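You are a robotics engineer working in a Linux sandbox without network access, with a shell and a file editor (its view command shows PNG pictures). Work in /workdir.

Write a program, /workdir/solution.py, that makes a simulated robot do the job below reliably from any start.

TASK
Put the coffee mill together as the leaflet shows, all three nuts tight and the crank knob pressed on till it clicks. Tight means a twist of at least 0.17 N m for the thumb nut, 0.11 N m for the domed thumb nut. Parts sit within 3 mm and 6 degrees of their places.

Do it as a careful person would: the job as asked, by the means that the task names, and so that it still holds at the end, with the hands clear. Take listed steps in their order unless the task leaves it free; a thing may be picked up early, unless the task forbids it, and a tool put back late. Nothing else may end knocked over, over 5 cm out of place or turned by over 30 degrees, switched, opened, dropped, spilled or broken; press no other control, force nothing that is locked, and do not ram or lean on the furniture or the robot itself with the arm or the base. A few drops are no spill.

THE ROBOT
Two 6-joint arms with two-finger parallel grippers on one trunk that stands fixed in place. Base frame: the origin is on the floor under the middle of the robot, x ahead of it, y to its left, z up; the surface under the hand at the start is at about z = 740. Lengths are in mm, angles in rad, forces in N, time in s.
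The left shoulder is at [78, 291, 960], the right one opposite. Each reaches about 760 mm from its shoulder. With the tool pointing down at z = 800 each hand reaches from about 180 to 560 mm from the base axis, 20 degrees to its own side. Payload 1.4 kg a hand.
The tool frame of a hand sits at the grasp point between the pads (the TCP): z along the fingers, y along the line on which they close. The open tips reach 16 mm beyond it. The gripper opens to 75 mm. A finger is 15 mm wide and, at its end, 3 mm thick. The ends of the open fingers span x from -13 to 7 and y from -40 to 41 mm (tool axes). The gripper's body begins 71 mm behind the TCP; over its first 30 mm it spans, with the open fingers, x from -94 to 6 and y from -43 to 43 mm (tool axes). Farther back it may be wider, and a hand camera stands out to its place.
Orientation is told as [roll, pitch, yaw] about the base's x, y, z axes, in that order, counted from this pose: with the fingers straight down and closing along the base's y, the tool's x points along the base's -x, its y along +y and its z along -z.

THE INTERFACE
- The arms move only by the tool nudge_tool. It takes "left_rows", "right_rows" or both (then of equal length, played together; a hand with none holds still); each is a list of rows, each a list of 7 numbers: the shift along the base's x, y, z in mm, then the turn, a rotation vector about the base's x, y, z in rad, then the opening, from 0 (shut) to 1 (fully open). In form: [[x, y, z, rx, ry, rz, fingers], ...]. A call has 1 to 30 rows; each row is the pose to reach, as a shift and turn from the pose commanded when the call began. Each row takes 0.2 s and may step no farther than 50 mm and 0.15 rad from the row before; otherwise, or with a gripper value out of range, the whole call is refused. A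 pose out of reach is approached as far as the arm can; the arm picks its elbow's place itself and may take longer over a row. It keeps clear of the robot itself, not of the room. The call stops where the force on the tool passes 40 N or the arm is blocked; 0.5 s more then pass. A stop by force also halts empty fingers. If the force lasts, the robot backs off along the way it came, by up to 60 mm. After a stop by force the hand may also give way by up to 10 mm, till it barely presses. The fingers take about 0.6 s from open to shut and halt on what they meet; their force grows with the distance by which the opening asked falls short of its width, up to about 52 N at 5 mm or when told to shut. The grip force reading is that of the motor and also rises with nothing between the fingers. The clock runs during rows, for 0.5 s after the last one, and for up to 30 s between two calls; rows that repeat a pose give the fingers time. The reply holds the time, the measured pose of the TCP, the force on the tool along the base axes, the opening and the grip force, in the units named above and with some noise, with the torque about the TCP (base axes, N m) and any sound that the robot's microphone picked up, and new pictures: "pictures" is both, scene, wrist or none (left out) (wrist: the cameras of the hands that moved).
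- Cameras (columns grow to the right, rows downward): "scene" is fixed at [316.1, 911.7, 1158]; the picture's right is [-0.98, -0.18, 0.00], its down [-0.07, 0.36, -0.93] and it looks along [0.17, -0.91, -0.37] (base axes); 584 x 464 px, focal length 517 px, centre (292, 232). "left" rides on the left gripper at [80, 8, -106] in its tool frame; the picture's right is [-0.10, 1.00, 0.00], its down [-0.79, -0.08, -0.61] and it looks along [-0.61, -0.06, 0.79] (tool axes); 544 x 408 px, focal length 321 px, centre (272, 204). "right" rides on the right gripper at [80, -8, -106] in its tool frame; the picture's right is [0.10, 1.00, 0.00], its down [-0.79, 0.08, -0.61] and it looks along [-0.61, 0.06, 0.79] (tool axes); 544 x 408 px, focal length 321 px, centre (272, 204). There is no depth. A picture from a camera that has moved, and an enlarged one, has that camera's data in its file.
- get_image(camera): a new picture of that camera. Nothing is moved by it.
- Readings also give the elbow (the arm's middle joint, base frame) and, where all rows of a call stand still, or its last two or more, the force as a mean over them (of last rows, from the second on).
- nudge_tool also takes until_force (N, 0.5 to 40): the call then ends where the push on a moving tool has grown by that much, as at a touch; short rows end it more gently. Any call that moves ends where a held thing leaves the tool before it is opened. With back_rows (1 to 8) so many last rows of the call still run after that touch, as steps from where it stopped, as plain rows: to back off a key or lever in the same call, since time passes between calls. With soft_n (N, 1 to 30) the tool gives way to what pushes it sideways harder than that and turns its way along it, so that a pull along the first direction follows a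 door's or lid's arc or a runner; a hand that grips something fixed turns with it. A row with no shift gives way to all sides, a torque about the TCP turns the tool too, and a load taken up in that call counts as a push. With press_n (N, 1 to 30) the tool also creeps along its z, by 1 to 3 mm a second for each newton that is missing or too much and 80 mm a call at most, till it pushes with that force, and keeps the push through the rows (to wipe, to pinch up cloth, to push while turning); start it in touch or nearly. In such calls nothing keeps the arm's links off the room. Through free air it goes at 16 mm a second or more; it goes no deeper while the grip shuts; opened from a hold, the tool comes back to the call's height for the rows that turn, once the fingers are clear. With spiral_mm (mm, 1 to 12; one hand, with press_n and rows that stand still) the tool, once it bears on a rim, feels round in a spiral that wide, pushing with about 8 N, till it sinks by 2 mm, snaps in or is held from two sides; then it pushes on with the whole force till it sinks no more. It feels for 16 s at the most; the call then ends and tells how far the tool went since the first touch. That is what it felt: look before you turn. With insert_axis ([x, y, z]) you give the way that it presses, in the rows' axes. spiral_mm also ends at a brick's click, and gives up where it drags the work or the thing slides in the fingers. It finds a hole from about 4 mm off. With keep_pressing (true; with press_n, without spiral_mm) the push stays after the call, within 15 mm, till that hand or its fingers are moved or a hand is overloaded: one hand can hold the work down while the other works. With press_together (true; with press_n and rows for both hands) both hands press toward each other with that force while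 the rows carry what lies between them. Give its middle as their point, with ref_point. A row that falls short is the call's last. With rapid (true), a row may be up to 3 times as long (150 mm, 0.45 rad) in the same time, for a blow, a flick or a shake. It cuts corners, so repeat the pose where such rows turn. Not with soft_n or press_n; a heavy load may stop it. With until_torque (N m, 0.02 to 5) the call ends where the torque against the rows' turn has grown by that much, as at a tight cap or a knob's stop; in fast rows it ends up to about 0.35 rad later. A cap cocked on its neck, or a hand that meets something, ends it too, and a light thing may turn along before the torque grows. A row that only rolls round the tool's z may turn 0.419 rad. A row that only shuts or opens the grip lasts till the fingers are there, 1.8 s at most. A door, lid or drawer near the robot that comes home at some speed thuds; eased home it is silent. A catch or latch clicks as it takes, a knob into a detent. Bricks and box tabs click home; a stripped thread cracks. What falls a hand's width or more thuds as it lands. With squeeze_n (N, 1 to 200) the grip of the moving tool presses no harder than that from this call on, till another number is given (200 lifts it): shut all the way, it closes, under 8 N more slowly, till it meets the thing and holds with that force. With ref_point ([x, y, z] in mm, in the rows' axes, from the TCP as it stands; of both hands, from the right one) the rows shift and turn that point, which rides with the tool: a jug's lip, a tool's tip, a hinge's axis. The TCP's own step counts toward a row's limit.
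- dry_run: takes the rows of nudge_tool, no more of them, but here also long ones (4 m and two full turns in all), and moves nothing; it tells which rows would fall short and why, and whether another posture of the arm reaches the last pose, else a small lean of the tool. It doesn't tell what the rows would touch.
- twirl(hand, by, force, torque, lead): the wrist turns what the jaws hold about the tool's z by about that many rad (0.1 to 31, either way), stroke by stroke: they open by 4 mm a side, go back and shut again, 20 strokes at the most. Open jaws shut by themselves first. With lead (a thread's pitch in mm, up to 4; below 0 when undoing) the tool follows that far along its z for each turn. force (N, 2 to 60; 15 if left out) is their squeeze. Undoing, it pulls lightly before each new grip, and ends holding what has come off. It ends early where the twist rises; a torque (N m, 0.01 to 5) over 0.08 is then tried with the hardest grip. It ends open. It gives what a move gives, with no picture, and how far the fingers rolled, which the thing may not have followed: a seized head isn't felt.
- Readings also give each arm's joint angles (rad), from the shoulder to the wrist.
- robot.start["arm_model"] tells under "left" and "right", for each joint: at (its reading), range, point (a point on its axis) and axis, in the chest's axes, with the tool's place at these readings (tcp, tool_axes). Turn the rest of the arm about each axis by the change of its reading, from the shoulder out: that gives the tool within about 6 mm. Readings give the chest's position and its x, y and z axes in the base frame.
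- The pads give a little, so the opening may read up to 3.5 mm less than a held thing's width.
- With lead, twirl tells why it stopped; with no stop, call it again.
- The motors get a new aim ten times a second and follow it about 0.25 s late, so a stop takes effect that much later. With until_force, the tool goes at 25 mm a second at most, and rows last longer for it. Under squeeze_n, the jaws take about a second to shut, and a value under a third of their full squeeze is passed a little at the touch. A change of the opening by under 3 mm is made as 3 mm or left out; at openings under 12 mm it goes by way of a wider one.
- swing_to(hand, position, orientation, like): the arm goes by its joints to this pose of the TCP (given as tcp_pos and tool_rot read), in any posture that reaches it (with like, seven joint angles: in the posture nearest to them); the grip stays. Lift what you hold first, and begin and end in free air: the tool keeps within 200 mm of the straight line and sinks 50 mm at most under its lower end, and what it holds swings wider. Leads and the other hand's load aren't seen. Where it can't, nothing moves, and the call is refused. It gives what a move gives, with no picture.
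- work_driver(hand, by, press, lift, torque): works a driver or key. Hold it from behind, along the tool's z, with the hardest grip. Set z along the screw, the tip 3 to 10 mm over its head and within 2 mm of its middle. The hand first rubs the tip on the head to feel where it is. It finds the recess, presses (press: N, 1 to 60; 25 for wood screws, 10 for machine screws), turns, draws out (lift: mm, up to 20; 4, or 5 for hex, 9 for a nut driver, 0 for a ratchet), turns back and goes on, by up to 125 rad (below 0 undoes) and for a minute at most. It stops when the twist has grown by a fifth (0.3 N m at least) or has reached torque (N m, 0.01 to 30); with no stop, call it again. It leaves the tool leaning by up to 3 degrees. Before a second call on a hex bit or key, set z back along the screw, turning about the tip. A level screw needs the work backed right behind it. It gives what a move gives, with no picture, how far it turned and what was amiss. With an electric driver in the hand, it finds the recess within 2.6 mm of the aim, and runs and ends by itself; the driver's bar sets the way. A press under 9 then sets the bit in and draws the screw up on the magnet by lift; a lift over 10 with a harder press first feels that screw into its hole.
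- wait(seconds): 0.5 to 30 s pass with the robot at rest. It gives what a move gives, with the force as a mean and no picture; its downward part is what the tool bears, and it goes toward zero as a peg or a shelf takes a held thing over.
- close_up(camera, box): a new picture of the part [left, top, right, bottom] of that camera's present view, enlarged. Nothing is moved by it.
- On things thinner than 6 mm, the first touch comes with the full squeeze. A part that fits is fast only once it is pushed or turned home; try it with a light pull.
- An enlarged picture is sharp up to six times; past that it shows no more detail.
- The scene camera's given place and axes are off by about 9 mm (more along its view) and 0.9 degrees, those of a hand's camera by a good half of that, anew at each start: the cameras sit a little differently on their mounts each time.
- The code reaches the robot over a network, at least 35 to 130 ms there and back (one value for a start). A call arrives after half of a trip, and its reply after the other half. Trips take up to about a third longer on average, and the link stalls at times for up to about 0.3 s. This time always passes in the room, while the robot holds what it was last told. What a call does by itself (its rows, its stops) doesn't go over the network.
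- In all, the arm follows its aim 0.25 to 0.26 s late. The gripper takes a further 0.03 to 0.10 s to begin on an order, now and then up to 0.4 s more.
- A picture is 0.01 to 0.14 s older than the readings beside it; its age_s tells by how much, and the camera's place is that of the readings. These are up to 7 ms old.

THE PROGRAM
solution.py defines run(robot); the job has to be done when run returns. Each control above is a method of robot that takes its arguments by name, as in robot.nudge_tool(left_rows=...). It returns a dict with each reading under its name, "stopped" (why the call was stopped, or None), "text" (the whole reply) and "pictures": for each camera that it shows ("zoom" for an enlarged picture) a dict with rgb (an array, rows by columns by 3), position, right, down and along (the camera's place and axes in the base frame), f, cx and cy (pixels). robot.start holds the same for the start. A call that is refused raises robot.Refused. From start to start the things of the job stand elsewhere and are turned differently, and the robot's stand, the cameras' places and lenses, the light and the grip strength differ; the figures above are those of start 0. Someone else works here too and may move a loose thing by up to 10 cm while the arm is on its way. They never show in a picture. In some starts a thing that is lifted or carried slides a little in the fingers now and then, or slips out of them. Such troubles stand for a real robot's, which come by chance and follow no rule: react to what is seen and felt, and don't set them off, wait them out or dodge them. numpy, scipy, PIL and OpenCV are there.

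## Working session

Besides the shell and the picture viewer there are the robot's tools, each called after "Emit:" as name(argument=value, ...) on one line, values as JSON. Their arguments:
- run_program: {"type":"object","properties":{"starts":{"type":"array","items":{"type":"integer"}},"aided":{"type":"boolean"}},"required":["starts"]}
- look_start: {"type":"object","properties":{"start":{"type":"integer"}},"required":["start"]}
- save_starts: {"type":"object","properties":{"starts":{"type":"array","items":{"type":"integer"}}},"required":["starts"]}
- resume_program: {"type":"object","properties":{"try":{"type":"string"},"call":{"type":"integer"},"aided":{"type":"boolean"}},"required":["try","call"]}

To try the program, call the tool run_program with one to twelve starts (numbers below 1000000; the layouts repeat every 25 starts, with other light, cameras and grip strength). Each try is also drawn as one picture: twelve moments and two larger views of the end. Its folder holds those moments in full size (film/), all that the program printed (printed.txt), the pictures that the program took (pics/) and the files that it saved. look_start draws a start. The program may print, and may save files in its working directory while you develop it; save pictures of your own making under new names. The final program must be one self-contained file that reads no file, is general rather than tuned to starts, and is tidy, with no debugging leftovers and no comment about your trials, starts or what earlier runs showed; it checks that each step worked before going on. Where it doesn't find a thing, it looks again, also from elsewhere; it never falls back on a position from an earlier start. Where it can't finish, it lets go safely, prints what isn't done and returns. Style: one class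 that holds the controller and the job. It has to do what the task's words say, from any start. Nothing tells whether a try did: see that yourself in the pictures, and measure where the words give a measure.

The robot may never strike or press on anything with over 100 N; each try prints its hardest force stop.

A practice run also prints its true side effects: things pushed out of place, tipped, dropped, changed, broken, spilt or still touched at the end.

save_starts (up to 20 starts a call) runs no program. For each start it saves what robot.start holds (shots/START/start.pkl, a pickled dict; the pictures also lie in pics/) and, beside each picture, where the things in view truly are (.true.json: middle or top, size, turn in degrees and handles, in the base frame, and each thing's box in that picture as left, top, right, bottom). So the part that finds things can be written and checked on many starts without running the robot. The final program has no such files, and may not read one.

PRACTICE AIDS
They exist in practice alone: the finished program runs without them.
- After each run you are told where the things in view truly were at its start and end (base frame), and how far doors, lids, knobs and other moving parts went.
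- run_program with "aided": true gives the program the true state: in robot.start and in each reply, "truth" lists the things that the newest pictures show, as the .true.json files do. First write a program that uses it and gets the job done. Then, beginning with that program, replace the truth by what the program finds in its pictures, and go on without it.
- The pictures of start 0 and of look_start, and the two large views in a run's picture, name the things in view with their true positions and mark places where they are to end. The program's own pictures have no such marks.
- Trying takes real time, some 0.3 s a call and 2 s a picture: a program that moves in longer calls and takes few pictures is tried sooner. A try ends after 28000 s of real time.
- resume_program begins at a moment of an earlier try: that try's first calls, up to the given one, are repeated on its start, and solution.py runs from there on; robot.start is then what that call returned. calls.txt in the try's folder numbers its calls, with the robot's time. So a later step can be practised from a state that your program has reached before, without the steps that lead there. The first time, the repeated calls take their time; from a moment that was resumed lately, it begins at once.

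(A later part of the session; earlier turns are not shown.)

```bash
cd /workdir; cat src/a_geom.py src/b_arm.py
```

```text
"""Put the coffee mill together.

The parts are found by fitting their outlines to the hand cameras' pictures, and the same
pictures calibrate the arms.  Lengths are in mm, angles in rad, poses are 4 x 4 matrices.
"""
import copy
import functools
import itertools
import math

import cv2
import numpy as np
from scipy.spatial import ConvexHull, cKDTree
from scipy.spatial.transform import Rotation

TABLE = 740.0
DEG = math.pi / 180


class Record:
    """Named values that belong together."""

    def __init__(self, **values):
        vars(self).update(values)


# ---------------------------------------------------------------- poses

def shift(x=0.0, y=0.0, z=0.0):
    pose = np.eye(4)
    pose[:3, 3] = x, y, z
    return pose


def turn(axis, angle):
    """A turn about the x, y or z axis (0, 1 or 2)."""
    i, j = (axis + 1) % 3, (axis + 2) % 3
    pose = np.eye(4)
    pose[i, i] = pose[j, j] = math.cos(angle)
    pose[j, i] = math.sin(angle)
    pose[i, j] = -pose[j, i]
    return pose


def placed(position, rotation):
    pose = shift(*position)
    pose[:3, :3] = rotation
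    return pose


def standing(x, y, z, yaw=0.0):
    return shift(x, y, z) @ turn(2, yaw)


def inverse(pose):
    return placed(-pose[:3, :3].T @ pose[:3, 3], pose[:3, :3].T)


def carry(pose, points):
    return np.asarray(points, float) @ pose[:3, :3].T + pose[:3, 3]


def displaced(pose, twist):
    """The pose after a shift and a turn about its own origin, both in the outer axes."""
    rotation = cv2.Rodrigues(np.array(twist[3:], float))[0]
    return placed(pose[:3, 3] + twist[:3], rotation @ pose[:3, :3])


def twist_between(start, end):
    rotation = Rotation.from_matrix(end[:3, :3] @ start[:3, :3].T).as_rotvec()
    return np.r_[end[:3, 3] - start[:3, 3], rotation]


def raised(pose, height):
    return shift(z=height) @ pose


def yaw_of(pose):
    return math.atan2(pose[1, 0] - pose[0, 1], pose[0, 0] + pose[1, 1])


def lean_of(pose):
    return math.acos(np.clip(pose[2, 2], -1, 1))


def upright(pose):
    return standing(*pose[:3, 3], yaw_of(pose))


def wrapped(angle, period=2 * math.pi):
    return (angle + period / 2) % period - period / 2


def length(vector):
    return float(np.linalg.norm(vector))


def both_axes(rotation):
    """Turns twists, where the rotation turns vectors."""
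    return np.kron(np.eye(2), rotation)


def pointing(yaw=0.0, pitch=0.0, roll=0.0):
    """A hand's orientation: fingers down at zero, swung away from the camera by pitch."""
    return turn(2, yaw) @ turn(1, -pitch) @ turn(0, roll) @ turn(1, math.pi)


# ---------------------------------------------------------------- solids

def box(x0, x1, y0, y1, z0, z1):
    return Record(round=False, low=np.array([x0, y0, z0], float), high=np.array([x1, y1, z1], float))


def lathe(profile, frame=np.eye(4), rims=None):
    """A solid of revolution from (radius, z) pairs; rims names those that are sharp edges."""
    r, z = np.array(profile, float).T
    return Record(round=True, r=r, z=z, frame=frame, rims=range(len(r)) if rims is None else rims)


def disc(radius, z0, z1, x=0.0, y=0.0):
    return lathe([(radius, z0), (radius, z1)], shift(x, y))


def inside(solid, points, margin):
    if not solid.round:
        return ((points > solid.low - margin) & (points < solid.high + margin)).all(-1)
    local = carry(inverse(solid.frame), points)
    z = local[..., 2]
    near = np.hypot(local[..., 0], local[..., 1]) < np.interp(z, solid.z, solid.r) + margin
    return near & (z > solid.z[0] - margin) & (z < solid.z[-1] + margin)


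def filled(shape, points, margin=-0.15):
    result = np.zeros(points.shape[:-1], bool)
    for solid in shape.solids:
        result |= inside(solid, points, margin)
    for hole in shape.holes:
        result &= ~inside(hole, points, -margin)
    return result


def segment(a, b, step):
    """Points along a straight edge, and its direction at each."""
    size = length(b - a)
    count = round(size / step)
    share = (np.arange(count) + 0.5) / max(count, 1)
    return a + (b - a) * share[:, None], np.tile((b - a) / max(size, 1e-9), (count, 1))


def circle(radius, z, step):
    angle = np.linspace(0, 2 * math.pi, max(12, int(2 * math.pi * radius / step)), endpoint=False)
    cos, sin = np.cos(angle), np.sin(angle)
    return np.c_[radius * cos, radius * sin, np.full(len(angle), z)], np.c_[-sin, cos, 0 * cos]


def solid_edges(solid, eye, step):
    """The sharp edges of a solid and, if an eye is given, its contours as seen from there."""
    if not solid.round:
        corners = [np.array(c) for c in itertools.product(*zip(solid.low, solid.high))]
        return [segment(a, b, step) for a, b in itertools.combinations(corners, 2) if (a != b).sum() == 1]
    r, z = solid.r, solid.z
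    found = [circle(r[i], z[i], step) for i in solid.rims]
    if eye is not None:
        eye = carry(inverse(solid.frame), eye)
        for i in np.flatnonzero(np.diff(z) > 0.5):
            cos = (r[i] + (r[i + 1] - r[i]) / (z[i + 1] - z[i]) * (eye[2] - z[i])) / (length(eye[:2]) + 1e-6)
            for side in (-1, 1) if abs(cos) < 1 else ():
                angle = math.atan2(eye[1], eye[0]) + side * math.acos(cos)
                out = np.array([math.cos(angle), math.sin(angle)])
                found.append(segment(np.r_[out * r[i], z[i]], np.r_[out * r[i + 1], z[i + 1]], step))
    return [(carry(solid.frame, p), d @ solid.frame[:3, :3].T) for p, d in found]


def shape_edges(shape, eye, step):
    found = [e for s in shape.solids for e in solid_edges(s, eye, step)]
    found += [e for s in shape.holes for e in solid_edges(s, None, step)]
    return np.concatenate([e[0] for e in found]), np.concatenate([e[1] for e in found])


def solid_skin(solid, step):
    """Points all over the surface of a solid."""
    def spread(a, b):
        return np.linspace(a, b, 2 + int(np.linalg.norm(np.subtract(b, a)) / step))
    if not solid.round:
        grid = np.stack(np.meshgrid(*map(spread, solid.low, solid.high)), -1).reshape(-1, 3)
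        return grid[~inside(solid, grid, -0.01)]
    profile = np.c_[np.r_[0, solid.r, 0], np.r_[solid.z[0], solid.z, solid.z[-1]]]
    rings = [circle(r, z, step)[0] for a, b in zip(profile, profile[1:]) for r, z in spread(a, b)[1:]]
    return carry(solid.frame, np.concatenate(rings))


def make_shape(solids, holes=(), step=4.0):
    shape = Record(solids=list(solids), holes=list(holes))
    skin = np.concatenate([solid_skin(s, step) for s in shape.solids + shape.holes])
    shape.skin = skin[filled(shape, skin, 0.05)]
    shape.pieces = [points[ConvexHull(points).vertices] for points in (solid_skin(s, 6) for s in shape.solids)]
    shape.low, shape.high = shape.skin.min(0), shape.skin.max(0)
    shape.middle = (shape.low + shape.high) / 2
    shape.reach = np.linalg.norm(shape.skin - shape.middle, axis=1).max() + 1
    corners = shape.skin[ConvexHull(shape.skin[:, :2]).vertices]
    shape.outline = np.concatenate([np.linspace(a, b, 1 + int(length(b - a) / 12), endpoint=False)
                                    for a, b in zip(corners, np.roll(corners, 1, 0))])
    return shape


# ---------------------------------------------------------------- the mill's parts

STUDS = [(52.5, 52.5), (-52.5, -52.5)]
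FRONTWARD = shift(z=23) @ turn(0, math.pi / 2)
CRANK_ARM = 84.5
SHAPES = {
    'case': make_shape(
        [box(-73, 73, -73, 73, 0.2, 8.8), box(-65, 65, -65, 65, 8.8, 89), box(-25.5, 25.5, -65.3, -65, 58, 76)]
        + [disc(2.9, 89, 107.5, *stud) for stud in STUDS],
        [box(-30.4, 30.4, -65, 32, 8.8, 51), disc(22.5, 77, 89), disc(5.7, 58, 77)], step=5),
    'drawer': make_shape(
        [box(-29, 29, -33, 62, 0.3, 39.5), box(-35, 35, -40, -33, 0.3, 46.3),
         lathe([(3.7, 40), (3.7, 53.5)], FRONTWARD), lathe([(8.5, 53.5), (8.5, 61.7)], FRONTWARD)],
        [box(-25, 25, -33, 58.5, 4, 39.5)]),
    'ring': make_shape([disc(21.9, 0.3, 23.7)], [lathe([(14.4, 0.3), (14.4, 20.8), (17.5, 23.7)])]),
    'spindle': make_shape(
        [disc(4.9, 0.3, 17), lathe([(13.7, 17), (7.5, 37.3)]), disc(4.9, 37.3, 102.5),
         box(-3.4, 3.4, -3.4, 3.4, 102.5, 113.2), disc(3, 113.2, 129.6)], step=3),
    'hopper': make_shape(
        [box(-63, 63, -63, 63, 0.2, 3.5), lathe([(26, 3.5), (38.3, 31), (38.4, 40.2)], rims=[0, 2])],
        [lathe([(21.7, 0.2), (35.2, 31), (35.3, 40.2)], rims=[0, 2])]
        + [disc(3.6, 0.2, 3.5, *stud) for stud in STUDS]),
    'nut': make_shape([disc(7.9, 0.3, 12.4), disc(11, 12.4, 23.7)], [disc(3.2, 0.3, 23.7)], step=3),
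    'lid': make_shape([disc(30, 0.3, 5.6), disc(39.5, 5.6, 9.2), disc(10.9, 9.2, 22)], [disc(5.5, 0.3, 22)]),
    'bush': make_shape([disc(9, 0.5, 9.5)], [disc(5.55, 0.5, 9.5)], step=3),
    'wheel': make_shape([disc(18, 0.5, 7.5)], [disc(5.55, 0.5, 7.5)]),
    'crank': make_shape(
        [disc(10.8, 0.3, 10), box(8, 79, -5.5, 5.5, 0.3, 6), disc(8.9, 0.3, 6.3, CRANK_ARM),
         disc(3.9, 6.3, 20.8, CRANK_ARM)], [box(-3.8, 3.8, -3.8, 3.8, 0.3, 10)], step=3),
    'washer': make_shape([disc(10, 0.5, 2.5)], [disc(3.55, 0.5, 2.5)], step=3),
    'dome': make_shape(
        [disc(12, 0.3, 14.4), lathe([(9.4, 14.4), (8.2, 18.5), (5, 22), (0.1, 23)], rims=[0])], step=3),
    'knob': make_shape(
        [lathe([(9.1, 0.3), (8.5, 7), (13.7, 14), (15.3, 20), (14.6, 26), (10.9, 31), (7.6, 33.2)],
               rims=[0, 6])], step=3),
    'block': make_shape([box(-25, 25, -76, 24, 0.3, 25), box(-3.5, 3.5, -67, -37, 25, 33)]),
    'rack': make_shape(
        [box(-127, 127, -44, 44, 0.3, 20)] + [disc(6, 20, 125 if x > 100 else 98, x, y)
                                              for x in range(-105, 106, 42) for y in (-22, 22)], step=7),
}


# ---------------------------------------------------------------- the arms

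AXES = [2, 1, 1, 1, 0, 2]
LINKS = [shift(20, 0, 0), shift(0, 0, 264), shift(245, 0, 60), shift(0, 0, -74), np.eye(4),
         shift(-44, 0, -166.3) @ turn(1, math.pi)]
LOWEST = np.array([-2.5, -1.536, -1.536, -3.107, -1.536, -2.06])
HIGHEST = np.array([2.5, 2.059, 1.483, -0.035, 1.536, 2.06])
# How far a joint's aim must lead it, forward and backward, before friction lets it follow.
LEAD_UP = np.array([6, 13, 12.5, 9, 9.3, 6.6]) * 1e-3
LEAD_DOWN = np.array([6.3, 21, 14, 10, 6.6, 6]) * 1e-3
# The joints' stiffness, in N mm per rad.
STIFFNESS = np.array([80, 80, 80, 40, 10, 5]) * 1e3
# Backlash between a joint's reading and its link; gravity takes up most of it in the middle joints.
PLAY = np.array([4, 0, 1, 1, 3, 2]) * 1e-3
# An arm's calibration: shift and tilt of its foot, zero of each joint, place of the camera.
CALIBRATION_MEAN = np.r_[0, 0, 0, 0, -0.015, np.zeros(12)]
CALIBRATION_SPREAD = np.r_[[6] * 3, [0.012] * 2, [0.03] * 6, [4.5] * 3, [0.005] * 3]


def joint_frames(foot, angles):
    """The frame of each joint, and last that of the tool."""
    frames = [foot]
    for axis, angle, link in zip(AXES, angles, LINKS):
        frames.append(frames[-1] @ turn(axis, angle) @ link)
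    return frames


def joint_angles(foot, tool):
    """The angles that put the tool at this pose, and how far they stay inside their range."""
    wrist = inverse(foot) @ tool @ inverse(LINKS[5])
    x, y, z = wrist[:3, 3]
    swing = math.atan2(y, x)
    r = turn(2, -swing) @ wrist
    pitch = math.atan2(r[0, 2], r[2, 2])
    out, up = math.hypot(x, y) - 20 + 74 * math.sin(pitch), z + 74 * math.cos(pitch)
    upper, fore, span = 264, math.hypot(245, 60), math.hypot(out, up)
    cos = (span ** 2 - upper ** 2 - fore ** 2) / (2 * upper * fore)
    bend = math.acos(max(-1, min(0.998, cos)))
    shoulder = math.atan2(out, up) - math.atan2(fore * math.sin(bend), upper + fore * math.cos(bend))
    elbow = bend - math.atan2(245, 60)
    angles = np.array([swing, shoulder, elbow, pitch - shoulder - elbow,
                       -math.asin(max(-1, min(1, r[1, 2]))), math.atan2(r[1, 0], r[1, 1])])
    room = min((angles - LOWEST).min(), (HIGHEST - angles).min(), (upper + fore + 3 - span) / 100)
    return angles, room


def joint_effects(frames, point):
    """The twist of a point on the hand for a turn of each joint, as columns."""
    axes = np.array([f[:3, axis] for f, axis in zip(frames, AXES)])
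    pivots = np.array([f[:3, 3] for f in frames[:6]])
    return np.r_[np.cross(axes, point - pivots).T, axes.T]


def rigid_effects(pivot, axes, point):
    """The twist of a point for shifts along, and turns about, axes through a pivot, as columns."""
    return np.block([[axes, np.cross(axes.T, point - pivot).T], [np.zeros((3, 3)), axes]])


def joint_leads(angles, way):
    """How far each aim must lead its joint; the shoulder's friction grows with the arm's reach."""
    reach = joint_frames(np.eye(4), angles)[4][:2, 3]
    return np.where(way > 0, LEAD_UP, -LEAD_DOWN) * np.r_[1, np.clip(length(reach) / 325, 0.75, 1.5), np.ones(4)]


def true_foot(arm):
    return displaced(arm.foot, np.r_[arm.calibration[:5], 0])


def camera_mount(arm):
    return displaced(arm.mount, arm.calibration[11:])


def link_angles(arm, readings, push):
    return readings + arm.calibration[5:11] - PLAY * push


def body_distance(points):
    """The least distance from the points to the robot's platform and the feet of its arms."""
    x, y, z = points[:, 0], np.abs(points[:, 1]), points[:, 2]
    platform = np.linalg.norm(np.maximum([x - 160, y - 430, z - 838], 0), axis=0)
    foot = np.linalg.norm(np.maximum([np.hypot(x - 60, y - 300) - 55, z - 973], 0), axis=0)
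    return min(platform.min(), foot.min())


def behind_platform(points, eye):
    """Which of the points the edge of the robot's platform hides from the eye."""
    share = (838 - eye[2]) / np.minimum(points[..., 2] - eye[2], -1e-3)
    return (share > 0) & (share < 1) & (eye[0] + share * (points[..., 0] - eye[0]) < 172)


@functools.lru_cache(maxsize=None)
def hand_hulls(opening):
    """The hand as convex pieces in the tool frame: corner points and face planes of each."""
    def slab(x0, x1, y0, y1, z0, z1):
        return list(itertools.product((x0, x1), (y0, y1), (z0, z1)))
    # Sections of a finger: z, far edge, and thickness at the near and at the far edge.
    sections = [(15.5, -4.5, 2.3, 2.3), (-12.7, -28, 7.5, 5), (-36, -50, 17, 8), (-49, -94, 23, 12),
                (-57, -94, 23, 23)]
    pieces = []
    for side in (-1, 1):
        for pair in zip(sections, sections[1:]):
            pieces.append([(x, side * (opening / 2 + w), z) for z, far, near_w, far_w in pair
                           for x, w in ((8, 0), (8, near_w), (far, 0), (far, far_w))])
    pieces += [slab(-96, 8, -44, 44, -90, -57), slab(-94, -10, -35, 35, -200, -90),
               slab(-10, 99, -24, 24, -126, -88)]
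    return [Record(corners=np.array(p, float), planes=np.unique(ConvexHull(p).equations.round(5), axis=0))
            for p in pieces]


def hull_distance(hulls, points):
    """The least distance, or a little less, from the pieces to any of the points."""
    least = 60.0
    for hull in hulls:
        low, high = hull.corners.min(0) - least, hull.corners.max(0) + least
        near = points[((points > low - 1) & (points < high + 1)).all(1)]
        if len(near):
            least = min(least, max(0.0, (near @ hull.planes[:, :3].T + hull.planes[:, 3]).max(1).min()))
    return least


def behind_hulls(hulls, points, eye, margin):
    """Which of the points one of the pieces hides from the eye."""
    hidden = np.zeros(len(points), bool)
    for hull in hulls:
        at_point = points @ hull.planes[:, :3].T + hull.planes[:, 3] - margin
        rate = hull.planes[:, :3] @ eye + hull.planes[:, 3] - margin - at_point
        crossing = -at_point / np.where(np.abs(rate) < 1e-9, 1e-9, rate)
        enter = np.where(rate < 0, crossing, 0).max(1)
        leave = np.where(rate >= 0, crossing, 1).min(1)
        hidden |= np.maximum(enter, 0) < np.minimum(leave, 1)
    return hidden
```

```bash
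cd /workdir; cat src/c_vis.py src/c_wfind.py src/c_xgrip.py
```

```text
# ---------------------------------------------------------------- pictures

MARCH = np.r_[0.6, 1.2, 2, np.arange(3, 230, 2.5)]
FINGER_WIRE = np.array([(7.7, 2, 15.3), (7.7, 7.4, -12.7), (7.9, 22.4, -49.2), (8, 0, 15),
                        (-5.5, 0, 13.3), (-45.6, 1.8, -33.4)])


def make_view(picture, camera, tool, opening):
    """A hand camera's picture, with the poses of the camera and of the hand that hides part of it."""
    rgb = np.asarray(picture['rgb'])
    image = cv2.GaussianBlur(np.sqrt(rgb.astype(np.float32) * 255 + 400), (0, 0), 0.7)
    return Record(rgb=rgb, image=image, f=picture['f'], centre=np.array([picture['cx'], picture['cy']]),
                  size=np.array(rgb.shape[1::-1]), camera=camera, tool=tool, opening=opening,
                  hulls=hand_hulls(round(opening))[:-1], field=None, tints=None)


def project(view, points):
    local = carry(inverse(view.camera), points)
    return local[..., :2] / np.maximum(local[..., 2:], 1) * view.f + view.centre


def sight_lines(view, pixels):
    flat = (np.asarray(pixels, float) - view.centre) / view.f
    return np.concatenate([flat, np.ones(flat.shape[:-1] + (1,))], -1) @ view.camera[:3, :3].T


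def on_level(view, pixels, z):
    lines = sight_lines(view, pixels)
    return view.camera[:3, 3] + lines * ((z - view.camera[2, 3]) / np.minimum(lines[..., 2:], -1e-3))


def sample(image, pixels):
    pixels = (pixels - 0.5).astype(np.float32)
    return cv2.remap(image, pixels[..., 0], pixels[..., 1], cv2.INTER_LINEAR, borderMode=cv2.BORDER_REPLICATE)


def behind_shape(shape, pose, points, eye):
    back = inverse(pose)
    points = carry(back, points)
    lines = carry(back, eye) - points
    lines /= np.linalg.norm(lines, axis=1)[:, None]
    along = ((shape.middle - points) * lines).sum(1)
    miss = np.linalg.norm(points + lines * along[:, None] - shape.middle, axis=1)
    hidden = (miss < shape.reach) & (along > -shape.reach)
    if hidden.any():
        steps = np.maximum(along[hidden] - shape.reach, 0)[:, None] + MARCH[MARCH < 2 * shape.reach]
        hidden[hidden] = filled(shape, points[hidden, None] + lines[hidden, None] * steps[..., None]).any(1)
    return hidden


def in_sight(view, points, blockers):
    """Which points show in the picture, past the robot and the (shape, pose) pairs."""
    pixels = project(view, points)
    eye, back = view.camera[:3, 3], inverse(view.tool)
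    seen = ((pixels > 3) & (pixels < view.size - 3)).all(1) & ~behind_platform(points, eye)
    seen[seen] = ~behind_hulls(view.hulls, carry(back, points[seen]), carry(back, eye), 0.7)
    for shape, pose in blockers:
        seen[seen] = ~behind_shape(shape, pose, points[seen], eye)
    return seen


def edge_normals(view, points, directions):
    """Where edge points lie in the picture, the edges' normals there, and the pixels per mm along them."""
    pixels = project(view, points)
    along = (project(view, points + 0.05 * directions) - pixels) / 0.05
    stretch = np.linalg.norm(along, axis=1) + 1e-9
    return pixels, np.c_[-along[:, 1], along[:, 0]] / stretch[:, None], stretch


def alone(shape):
    return [(shape, np.eye(4))]


def outline(view, body, pose, others=(), spacing=4.0):
    """The edge points that should show of a body, a list of (shape, pose within the body) pairs."""
    eye = view.camera[:3, 3]
    parts = [(shape, pose @ place) for shape, place in body]
    scale = view.f / min(length(carry(place, shape.middle) - eye) for shape, place in parts)
    points, directions = [], []
    for shape, place in parts:
        local = shape_edges(shape, carry(inverse(place), eye), spacing / scale)
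        points.append(carry(place, local[0]))
        directions.append(local[1] @ place[:3, :3].T)
    points = np.concatenate(points)
    pixels, normals, stretch = edge_normals(view, points, np.concatenate(directions))
    seen = stretch > 0.2 * scale
    seen[seen] = in_sight(view, points[seen], [*parts, *others])
    return Record(points=points[seen], pixels=pixels[seen], normals=normals[seen], scale=scale)


def edges_across(view, pixels, normals, width):
    """The three strongest edges within `width` pixels along each normal: offsets and strengths."""
    steps = np.arange(-width - 2, width + 3)
    line = pixels[:, None] + normals[:, None] * steps[:, None]
    aside = np.c_[normals[:, 1], -normals[:, 0]][:, None]
    profile = sum(sample(view.image, line + k * aside) for k in (-1.5, 0, 1.5)) / 3
    slope = np.linalg.norm(profile[:, 2:] - profile[:, :-2], axis=2) / 2
    before, here, after = slope[:, :-2], slope[:, 1:-1], slope[:, 2:]
    strength = np.where((here > before) & (here >= after), here, 0)
    offset = steps[2:-2] + 0.5 * (before - after) / np.minimum(before - 2 * here + after, -1e-6) * (strength > 0)
    best = np.argsort(-strength, 1)[:, :3]
    return np.take_along_axis(offset, best, 1), np.take_along_axis(strength, best, 1)


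def pixel_effects(view, points, pixels, normals, origin):
    """How far each edge point moves along its normal for a twist about the origin."""
    depth = carry(inverse(view.camera), points)[:, 2:]
    slant = -((pixels - view.centre) / view.f * normals).sum(1)
    push = np.c_[normals, slant] * view.f / depth @ view.camera[:3, :3].T
    return np.c_[push, np.cross(points - origin, push)]


def match_edges(effects, offsets, strengths, stiffness, pull, width, blur):
    """The twist that best lays the edge points on edges, against a spring that holds the prior."""
    twist = np.zeros(effects.shape[1])
    rows = np.arange(len(effects))
    for spread in np.geomspace(max(width * 0.6, blur), max(width * 0.25, blur), 7):
        miss = offsets - (effects @ twist)[:, None]
        fitness = np.clip((strengths - 1) / 8, 0, 1) ** 0.7 / (1 + (miss / spread) ** 2) ** 2
        best = fitness.argmax(1)
        weight = fitness[rows, best] / (2 * blur) ** 2
        information = effects.T @ (effects * weight[:, None])
        twist = np.linalg.solve(information + stiffness, effects.T @ (weight * offsets[rows, best]) + pull)
    hits = (np.abs(offsets - (effects @ twist)[:, None]) < 1.6 * blur) & (strengths > 2)
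    return twist, information, hits.any(1)


def refine(view, body, pose, spread, others=(), widths=(3, 1.5, 0.8), prior=None):
    """Fit a body's pose to the picture, searching the given widths (mm) in turn.

    spread is the doubt, in the prior pose's own axes, of its three shifts and three turns.
    """
    prior = pose if prior is None else prior
    axes = both_axes(prior[:3, :3])
    stiffness = axes @ np.diag(np.array(spread, float) ** -2) @ axes.T
    for width in widths:
        edge = outline(view, body, pose, others)
        if len(edge.points) < 10:
            return Record(pose=pose, support=0.0, count=0, information=np.zeros((6, 6)))
        width, blur = max(2, round(width * edge.scale)), max(0.75, 0.22 * edge.scale)
        effects = pixel_effects(view, edge.points, edge.pixels, edge.normals, pose[:3, 3])
        twist, information, hits = match_edges(effects, *edges_across(view, edge.pixels, edge.normals, width),
                                               stiffness, stiffness @ twist_between(pose, prior), width, blur)
        pose = displaced(pose, twist)
    return Record(pose=pose, support=hits.mean(), count=len(hits), information=information)


def edge_field(image, blur):
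    """Edge direction at each pixel as a double angle, of length near one at any clear edge."""
    dx, dy = cv2.Sobel(image, cv2.CV_32F, 1, 0) / 8, cv2.Sobel(image, cv2.CV_32F, 0, 1) / 8
    cos, sin = (dx * dx - dy * dy).sum(2), (2 * dx * dy).sum(2)
    return cv2.GaussianBlur(np.dstack([cos, sin]) / (np.hypot(cos, sin) + 12)[..., None], (0, 0), blur)


def doubled(normals):
    return np.c_[normals[:, 0] ** 2 - normals[:, 1] ** 2, 2 * normals[:, 0] * normals[:, 1]]


def seek(view, body, pose, radius, others=()):
    """Slide a body across the line of sight, by up to `radius` mm, to where it best meets edges."""
    edge = outline(view, body, pose, others)
    if len(edge.points) < 10:
        return pose
    if view.field is None:
        view.field = edge_field(view.image, max(1.2, 0.4 * edge.scale))
    reach = int(radius * edge.scale) + 1
    field = np.pad(view.field, ((reach, reach), (reach, reach), (0, 0)))
    score = np.zeros((2 * reach + 1, 2 * reach + 1), np.float32)
    for (u, v), direction in zip(edge.pixels.astype(int), doubled(edge.normals).astype(np.float32)):
        score += field[v:v + 2 * reach + 1, u:u + 2 * reach + 1] @ direction
    step = np.array(cv2.minMaxLoc(score)[3]) - reach
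    depth = carry(inverse(view.camera), edge.points)[:, 2].mean()
    return shift(*view.camera[:3, :2] @ step * depth / view.f) @ pose


def finger_edges(opening, camera_y):
    """Points on the fingers' edges that the hand's own camera sees, with their directions."""
    found = []
    for side in (-1, 1):
        wire = FINGER_WIRE * (1, side, 1) + (0, side * opening / 2, 0)
        runs = [(0, 1), (1, 2)] + [(3, 4), (4, 5)] * int(side * camera_y < opening / 2 - 6)
        found += [segment(0.93 * wire[a] + 0.07 * wire[b], 0.13 * wire[a] + 0.87 * wire[b], 1.5) for a, b in runs]
    return np.concatenate([f[0] for f in found]), np.concatenate([f[1] for f in found])


def fit_mount(views, mount):
    """Where the camera sits on the hand, from pictures of its fingers at several openings."""
    views = [copy.copy(view) for view in views]
    wires = [finger_edges(view.opening, mount[1, 3]) for view in views]
    grid = np.stack(np.meshgrid(*[np.arange(-14, 14.1, 1.0)] * 3), -1).reshape(-1, 3)
    score = -(grid ** 2).sum(1) / 100
    for view, (points, directions) in zip(views, wires):
        view.camera = mount
        normals = edge_normals(view, points[::2], directions[::2])[1]
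        seen = sample(edge_field(view.image, 1.2), project(view, points[::2] - grid[:, None]))
        score += (seen * doubled(normals)).sum((1, 2))
    twist = np.r_[grid[score.argmax()], 0, 0, 0]
    stiffness = np.diag(CALIBRATION_SPREAD[11:] ** -2)
    for width in (4, 3, 2, 2):
        parts = []
        for view, (points, directions) in zip(views, wires):
            view.camera = displaced(mount, twist)
            pixels, normals, _ = edge_normals(view, points, directions)
            parts.append((-pixel_effects(view, points, pixels, normals, view.camera[:3, 3]),
                          *edges_across(view, pixels, normals, width)))
        step, information, hits = match_edges(*map(np.concatenate, zip(*parts)), stiffness, -stiffness @ twist,
                                              width, 0.75)
        twist = twist + step
    return Record(twist=twist, information=information, support=hits.mean())


def loosened(information, spread):
    """The information that is left of a fit when errors of this size come on top."""
    return np.linalg.solve(np.eye(6) + information @ np.diag(np.square(spread)), information)




# ---------------------------------------------------------------- searching the table

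CELL = 2.0
WHOLE_TABLE = np.array([(130.0, -420.0), (790.0, 560.0)])
# Colours against the table's, as logarithms of red / green, blue / green and green: mean and spread.
RED = ((1.05, -0.17, -1.5), (0.3, 0.25, 0.8))
BRASS = ((0.25, -1.1, -0.6), (0.17, 0.4, 0.7))
BLUE = ((-0.42, 0.58, -1.2), (0.25, 0.22, 0.7))
BLACK = ((0.0, 0.03, -1.4), (0.07, 0.14, 0.45))
STEEL = ((0.0, 0.0, -0.3), (0.07, 0.14, 0.7))
WOOD = ((0.36, -0.35, -1.2), (0.16, 0.35, 0.7))
DARK_WOOD = ((0.19, -0.08, -1.1), (0.08, 0.16, 0.4))
LABEL = ((0.18, -0.55, -0.27), (0.04, 0.15, 0.17))
# For each kind of thing: its colour, into how many like sectors it divides as seen from above
# (0 if it is round), and the score from which it counts as found.
LOOKS = {'lid': (BRASS, 0, 1.2), 'hopper': (RED, 4, 1.1), 'case': (WOOD, 4, 0.8), 'rack': (WOOD, 2, 0.7),
         'drawer': (WOOD, 1, 1.1), 'block': (WOOD, 1, 0.9), 'ring': (BLACK, 0, 1.2), 'wheel': (BLACK, 0, 1.2),
         'knob': (DARK_WOOD, 0, 1.1), 'nut': (BRASS, 0, 1.2), 'bush': (BLUE, 0, 1.2), 'crank': (STEEL, 1, 1.0),
         'dome': (STEEL, 0, 1.1), 'washer': (BRASS, 0, 1.2)}
# How far a close look may correct a thing's pose, where that differs from the rule: shifts and turns.
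DOUBTS = {'case': (6, 6, 3, 0.02, 0.02, 0.03), 'spindle': (4, 4, 2, 0.008, 0.008, 0.05),
          'crank': (4, 4, 2, 0.015, 0.03, 0.08)}
HIDDEN_CASE = 4, 4, 1.5, 0.002, 0.002, 0.0005
ON_THE_BLOCK = {'spindle': shift(z=8), 'washer': shift(0, -52, 33)}
# Places to look from: bearing and distance from the arm's foot, the hand's yaw and pitch, its opening.
VIEWPOINTS = {'left': [(30, 320, -90, 0, 40), (30, 260, -60, 30, 20), (0, 410, -95, 0, 0), (-15, 320, 90, 0, 0),
                       (-30, 320, -30, 0, 0), (-60, 260, 60, 30, 0)],
              'right': [(0, 320, 60, 15, 40), (30, 320, -90, 0, 20), (60, 320, -60, 30, 0), (45, 320, 80, 0, 0),
                        (25, 410, 70, 10, 0), (10, 320, 30, 20, 0)]}


def uncovered(view, blockers):
    """A mask of the pixels that neither the robot nor the (shape, pose) pairs cover."""
    ground = on_level(view, np.dstack(np.meshgrid(*[np.arange(2, size - 2) for size in view.size])), TABLE)
    mask = np.pad(~behind_platform(ground, view.camera[:3, 3]), 2).astype(np.uint8)
    pieces = [carry(view.tool, hull.corners) for hull in view.hulls[:-1]]
    for piece in pieces + [carry(pose, piece) for shape, pose in blockers for piece in shape.pieces]:
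        piece = piece[carry(inverse(view.camera), piece)[:, 2] > 10]
        if len(piece):
            cv2.fillConvexPoly(mask, cv2.convexHull(project(view, piece).astype(np.int32)), 0)
    return cv2.erode(mask, np.ones((5, 5), np.uint8)).astype(np.float32)


def level_grid(area, z, cell):
    return np.dstack(np.broadcast_arrays(*np.meshgrid(*[np.arange(*span, cell) for span in area.T]), z))


def tints(view):
    """The picture's colours against the table's, which is the commonest light grey on its level."""
    logs = np.log(view.rgb.astype(np.float32) + 4)
    pixels = project(view, level_grid(WHOLE_TABLE, TABLE, 8))
    seen = sample(logs, pixels)[sample(uncovered(view, ()), pixels) > 0.5]
    grey = seen[np.ptp(seen, axis=1) < 0.3]
    if len(grey) > 20:
        logs -= np.median(grey[grey[:, 1] > np.percentile(grey[:, 1], 95) - 0.35], axis=0)
    return np.dstack([logs[..., 0] - logs[..., 1], logs[..., 2] - logs[..., 1], logs[..., 1]])


def colour_match(view, colour):
    """How well each pixel fits a colour; steel is as grey as the table, and is told by its glints."""
    if view.tints is None:
        view.tints = tints(view)
    match = 1 / (1 + (((view.tints - np.float32(colour[0])) / np.float32(colour[1])) ** 2 @ np.float32([0.25] * 3)) ** 2)
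    if colour is STEEL:
        light = cv2.GaussianBlur(view.tints[..., 2], (0, 0), 0.8)
        contrast = cv2.morphologyEx(light, cv2.MORPH_GRADIENT, np.ones((5, 5), np.uint8))
        match *= np.clip(contrast / 0.25 - 0.4, 0, 1)
    return match


@functools.lru_cache(maxsize=None)
def top_pattern(kind):
    """What a thing shows from above, height by height: level edges, its bulk and the moat round it."""
    def some(points, count):
        return points[np.random.default_rng(0).permutation(len(points))[:count]]
    shape = SHAPES[kind]
    points, directions = shape_edges(shape, None, max(2.0, shape.reach / 9))
    keep = (np.abs(directions[:, 2]) < 0.01) & (points[:, 2] > 2)
    keep &= ~behind_shape(shape, np.eye(4), points, shape.middle + (0, 0, 1e5))
    points, directions, levels = points[keep], directions[keep], []
    while len(points) > 0.15 * keep.sum():
        z = max(np.unique(points[:, 2]), key=lambda z: (np.abs(points[:, 2] - z) < 1).sum())
        here = np.abs(points[:, 2] - z) < 1
        grid = level_grid(np.array([shape.low[:2] - 16, shape.high[:2] + 16]), z - 1.5, 1.5).reshape(-1, 3)
        bulk = np.any([inside(solid, grid, -1) for solid in shape.solids], axis=0)
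        gap = cKDTree(shape.skin[:, :2]).query(grid[:, :2])[0]
        levels.append(Record(z=z, edge=points[here], normals=directions[here][:, [1, 0, 2]] * (-1, 1, 0),
                             bulk=some(grid[bulk], 24), moat=some(grid[(gap > 10) & (gap < 16)], 24)))
        points, directions = points[~here], directions[~here]
    return levels


def plan_layer(views, masks, matches, area, z):
    """The views' mean on a level grid, in three planes: two for edge directions, one for the colour."""
    grid = level_grid(area, z, CELL).astype(np.float32)
    total, weights = 0, 0.35
    for view, mask, match in zip(views, masks, matches):
        local = cv2.transform(grid, inverse(view.camera)[:3])
        depth = np.maximum(local[..., 2], 1)
        pixels = np.dstack([local[..., i] / depth * float(view.f) + float(view.centre[i]) for i in (0, 1)])
        weight = sample(mask, pixels) * np.minimum(1, (350 / depth) ** 2)
        field = edge_field(sample(view.image, pixels), 0.6)
        total = total + weight * np.array([field[..., 0], field[..., 1], sample(match, pixels)])
        weights = weights + weight
    return total / weights


def pattern_scores(levels, layers, pose, reach):
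    """How well the pattern, turned about the pose's origin, fits at each cell that is `reach` from the rim."""
    rows, columns = np.array(layers[0].shape[1:]) - 2 * reach
    scores = np.zeros((rows, columns), np.float32)
    edge_count = sum(len(level.edge) for level in levels)
    for level, layer in zip(levels, layers):
        directions = doubled(level.normals @ pose[:3, :3].T) / edge_count
        share = len(level.edge) / edge_count / 24
        for plane, points, weights in ((0, level.edge, directions[:, 0]), (1, level.edge, directions[:, 1]),
                                       (2, level.bulk, 0.6 * share), (2, level.moat, -0.5 * share)):
            cells = np.round(carry(pose, points)[:, :2] / CELL).astype(int) + reach
            for (i, j), weight in zip(cells, np.broadcast_to(weights, len(cells))):
                cv2.scaleAdd(layer[plane, j:j + rows, i:i + columns], weight, scores, scores)
    return scores


def vote(views, kind, blockers=(), area=WHOLE_TABLE, z=TABLE, count=3):
    """The likeliest places of a thing that stands upright with its middle in the area: (score, pose) pairs."""
    shape, levels, (colour, sectors, _) = SHAPES[kind], top_pattern(kind), LOOKS[kind]
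    radius = np.linalg.norm((shape.skin - shape.middle)[:, :2], axis=1).max()
    reach = int((radius + 18) / CELL)
    masks, matches = [uncovered(view, blockers) for view in views], [colour_match(view, colour) for view in views]
    wider = area + np.array([[-reach], [reach]]) * CELL
    layers = [plan_layer(views, masks, matches, wider, z + level.z) for level in levels]
    poses = [turn(2, yaw) @ shift(*-shape.middle[:2])
             for yaw in (np.arange(0, 2 * math.pi / sectors, 6 / radius) if sectors else [0.0])]
    scores = np.array([pattern_scores(levels, layers, pose, reach) for pose in poses])
    best, found = scores.max(0), []
    for _ in range(count):
        _, score, _, (i, j) = cv2.minMaxLoc(best)
        found.append((score, shift(*area[0] + CELL * np.array([i, j]), z) @ poses[scores[:, j, i].argmax()]))
        cv2.circle(best, (i, j), int(radius / CELL) + 3, -1, -1)
    return found


def label_seen(views, pose, blockers):
    """Above zero if the views show the case's label on its front, below zero if they show plain wood there."""
    points = carry(pose, [(x, -66, z) for x in range(-18, 19, 9) for z in (62, 67, 72)])
    matches = []
    for view in views:
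        eye = carry(inverse(pose), view.camera[:3, 3]) - (0, -66, 67)
        if -eye[1] > 0.3 * length(eye):
            seen = in_sight(view, points, blockers)
            matches += list(sample(colour_match(view, LABEL), project(view, points))[seen, 0] - 0.3)
    return sum(matches) / (len(matches) + 10)


def look_alikes(kind, pose):
    """The poses that a view from above hardly tells from this one."""
    middle, sectors = shift(*SHAPES[kind].middle), LOOKS[kind][1]
    return [pose @ middle @ turn(2, yaw) @ inverse(middle)
            for yaw in np.linspace(0, 2 * math.pi, max(sectors, 2) if sectors else 1, endpoint=False)]


# ---------------------------------------------------------------- holding and fitting

def pinch(offset, tip, yaw=0.0, pitch=0.0):
    """The hand's pose, in a thing's frame, with its fingertips on both sides of the point (0, offset, tip)."""
    back = np.interp(pitch / DEG, [10, 30, 38, 47], [7, 2.5, 1, 3])
    rise = max(0.0, -12.5 * math.sin(pitch))
    return standing(0, offset, tip + rise, yaw) @ shift(-back) @ pointing(0, pitch) @ shift(-8, 0, -15.5)


PITCH_HANDICAPS = {-20: 9, 0: 1.5, 13: 0, 25: 3, 35: 7, 41: 9, 47: 11}


def grip_rule(width, tip, offset=0.0, bearings=range(0, 180, 15), spares=(), slack=16):
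    """How a thing is held: its width between the pads, the height of their tips, and the grasps that may be used.

    The spares are further places to take it by; only the steep grasps at the others are good for fitting it.
    """
    places = [(width, tip, offset, bearing, 0) for bearing in bearings] + [(*spare, 6) for spare in spares]
    grasps = [Record(pose=turn(2, bearing * DEG) @ pinch(offset, tip, flip, pitch * DEG), width=width,
                     opening=width + slack, handicap=handicap + extra)
              for pitch, handicap in PITCH_HANDICAPS.items() for width, tip, offset, bearing, extra in places
              for flip in (0, math.pi)]
    return Record(width=width, tip=tip, grasps=grasps, good=np.array([grasp.handicap < 5 for grasp in grasps]))


GRIPS = {'case': grip_rule(43, 81, 43.5, range(0, 360, 90)),
         'drawer': grip_rule(7, 33, -36.5, [0], [(4, 29, 27, 90), (4, 29, 27, -90), (4, 29, 60.2, 0)]),
         'ring': grip_rule(44, 14), 'spindle': grip_rule(10, 64), 'hopper': grip_rule(5, 31, 36.6, range(0, 360, 15), slack=9),
         'nut': grip_rule(22, 13), 'lid': grip_rule(22, 11.5), 'bush': grip_rule(18, 2.5), 'wheel': grip_rule(36, 2),
         'crank': grip_rule(22, 2.5, 0, [0], [(8, 9, CRANK_ARM, -90)]), 'washer': grip_rule(20, -4, 0, [90]),
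         'dome': grip_rule(24, 3), 'knob': grip_rule(31, 14)}


def fitting(host, seat, mouth, turns=24, tilt=0, rest=None, over=None, torque=None):
    """Where a part belongs on the case, and the heights at which it meets its host, is let go and is carried in.

    It fits in so many turns about its axis; one with little play is set on at a tilt (degrees),
    with the leading edge up if it goes over a peg, and down if it goes into a hole.
    """
    return Record(host=host, seat=shift(*seat), mouth=mouth - seat[2], rest=(rest or seat[2]) - seat[2],
                  over=(over or mouth) - seat[2], turns=np.linspace(0, 2 * math.pi, turns, endpoint=False),
                  tilt=tilt * DEG, torque=torque)


# In the leaflet's order.  The torques are as the wrist reads them, its own friction included.
FITTINGS = {
    'case': fitting(None, (0, 0, 0), 0),
    'drawer': fitting('case', (0, -32, 9), 9, turns=1),
    'ring': fitting('case', (0, 0, 78), 90, tilt=-7),
    'spindle': fitting('case', (0, 0, 60), 102, turns=4, over=112),
    'hopper': fitting('case', (0, 0, 90), 108, turns=2, tilt=8, over=185),
    'first nut': fitting('case', (*STUDS[0], 94), 108, tilt=10, rest=100, torque=0.32),
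    'second nut': fitting('case', (*STUDS[1], 94), 108, tilt=10, rest=100, torque=0.32),
    'lid': fitting('spindle', (0, 0, 124), 190),
    'bush': fitting('spindle', (0, 0, 146), 190),
    'wheel': fitting('spindle', (0, 0, 156), 190),
    'crank': fitting('spindle', (0, 0, 164), 190, turns=1, tilt=10),
    'washer': fitting('spindle', (0, 0, 174), 190, tilt=10, rest=178.5),
    'dome': fitting('spindle', (0, 0, 177.5), 190, tilt=10, rest=184, torque=0.28),
    'knob': fitting('crank', (CRANK_ARM, 0, 170), 185),
}
WEIGHTS = {'case': 7.0, 'drawer': 0.9, 'ring': 1.4, 'spindle': 1.1, 'hopper': 2.6, 'nut': 0.5, 'lid': 2.0,
           'crank': 0.8, 'dome': 0.6}
HOVER = 22
THREAD_TURNS = 6.2
# The drawer's way in: it starts this far out, and the fingers that hold it can follow it this far.
DRAWER_START, DRAWER_END = shift(y=-109), shift(y=-28)
# Poses of the shut fingers on the drawer's knob, leaning away from the case.
DRAWER_PUSHES = [shift(0, -64, 21) @ turn(0, lean * DEG) @ pinch(0, 0, flip, pitch * DEG)
                 for lean in (20, 35) for pitch in (0, 15, 30) for flip in (0, math.pi)]
# Poses of a level hand at the crank's end: with a finger on each side, and with one above and one below.
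CRANK_CAGES = [standing(0, 0, 6, math.pi + side * DEG) @ pointing(0, pitch * DEG) @ shift(-1, 0, -3)
               for pitch in (84, 76, 68) for side in (0, -15, 15, -30, 30)]
KNOB_PINCHES = [standing(1, 0, 20, math.pi + side * DEG) @ pointing(0, 84 * DEG) @ turn(2, roll) @ shift(-1, 0, -12)
                for side in (0, -15, 15, -30, 30, -45, 45, -60, 60) for roll in (-math.pi / 2, math.pi / 2)]
# Poses, in their frames, from which a hand looks over the case and along the crank.
CASE_VIEWS = [standing(0, 0, 215, yaw * DEG) @ shift(-35) @ pointing() for yaw in (90, 110, 70)]
CRANK_VIEWS = [shift(25, 0, 85) @ pointing(yaw * DEG, pitch * DEG)
               for yaw in (0, 20, 40, 60, 80, 100) for pitch in (10, 25)]
# What has to be free round the case while the drawer goes in, and while the mill is built.
DOCK_ZONE = [box(-91, 91, -91, 91, -1e3, 1e3), box(-48, 48, -215, 0, -1e3, 1e3)]
SITE_ZONE = [box(-103, 103, -103, 103, -1e3, 1e3), box(-40, 40, -130, 0, -1e3, 1e3)]


def in_zone(zone, pose, points, margin=0.0):
    local = carry(inverse(pose), points)
    return np.any([inside(solid, local, margin) for solid in zone], axis=0)


def lift_from(pose):
    """The poses that a thing passes when it is taken from here or set down here."""
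    return [raised(pose, 50), raised(pose, 5)]


def ways_in(name, site):
    """For each turn in which a part fits, the poses that it passes on its way on to a case at the site."""
    rule = FITTINGS[name]
    passed = ([raised(DRAWER_START, 45), DRAWER_START, DRAWER_END] if name == 'drawer'
              else [shift(z=rule.over + HOVER + 5), shift(z=rule.rest + 5)])
    return [[site @ rule.seat @ turn(2, spin) @ pose for pose in passed] for spin in rule.turns]


def crank_end(pose):
    return standing(*carry(pose, (CRANK_ARM, 0, 0)), yaw_of(pose))
```

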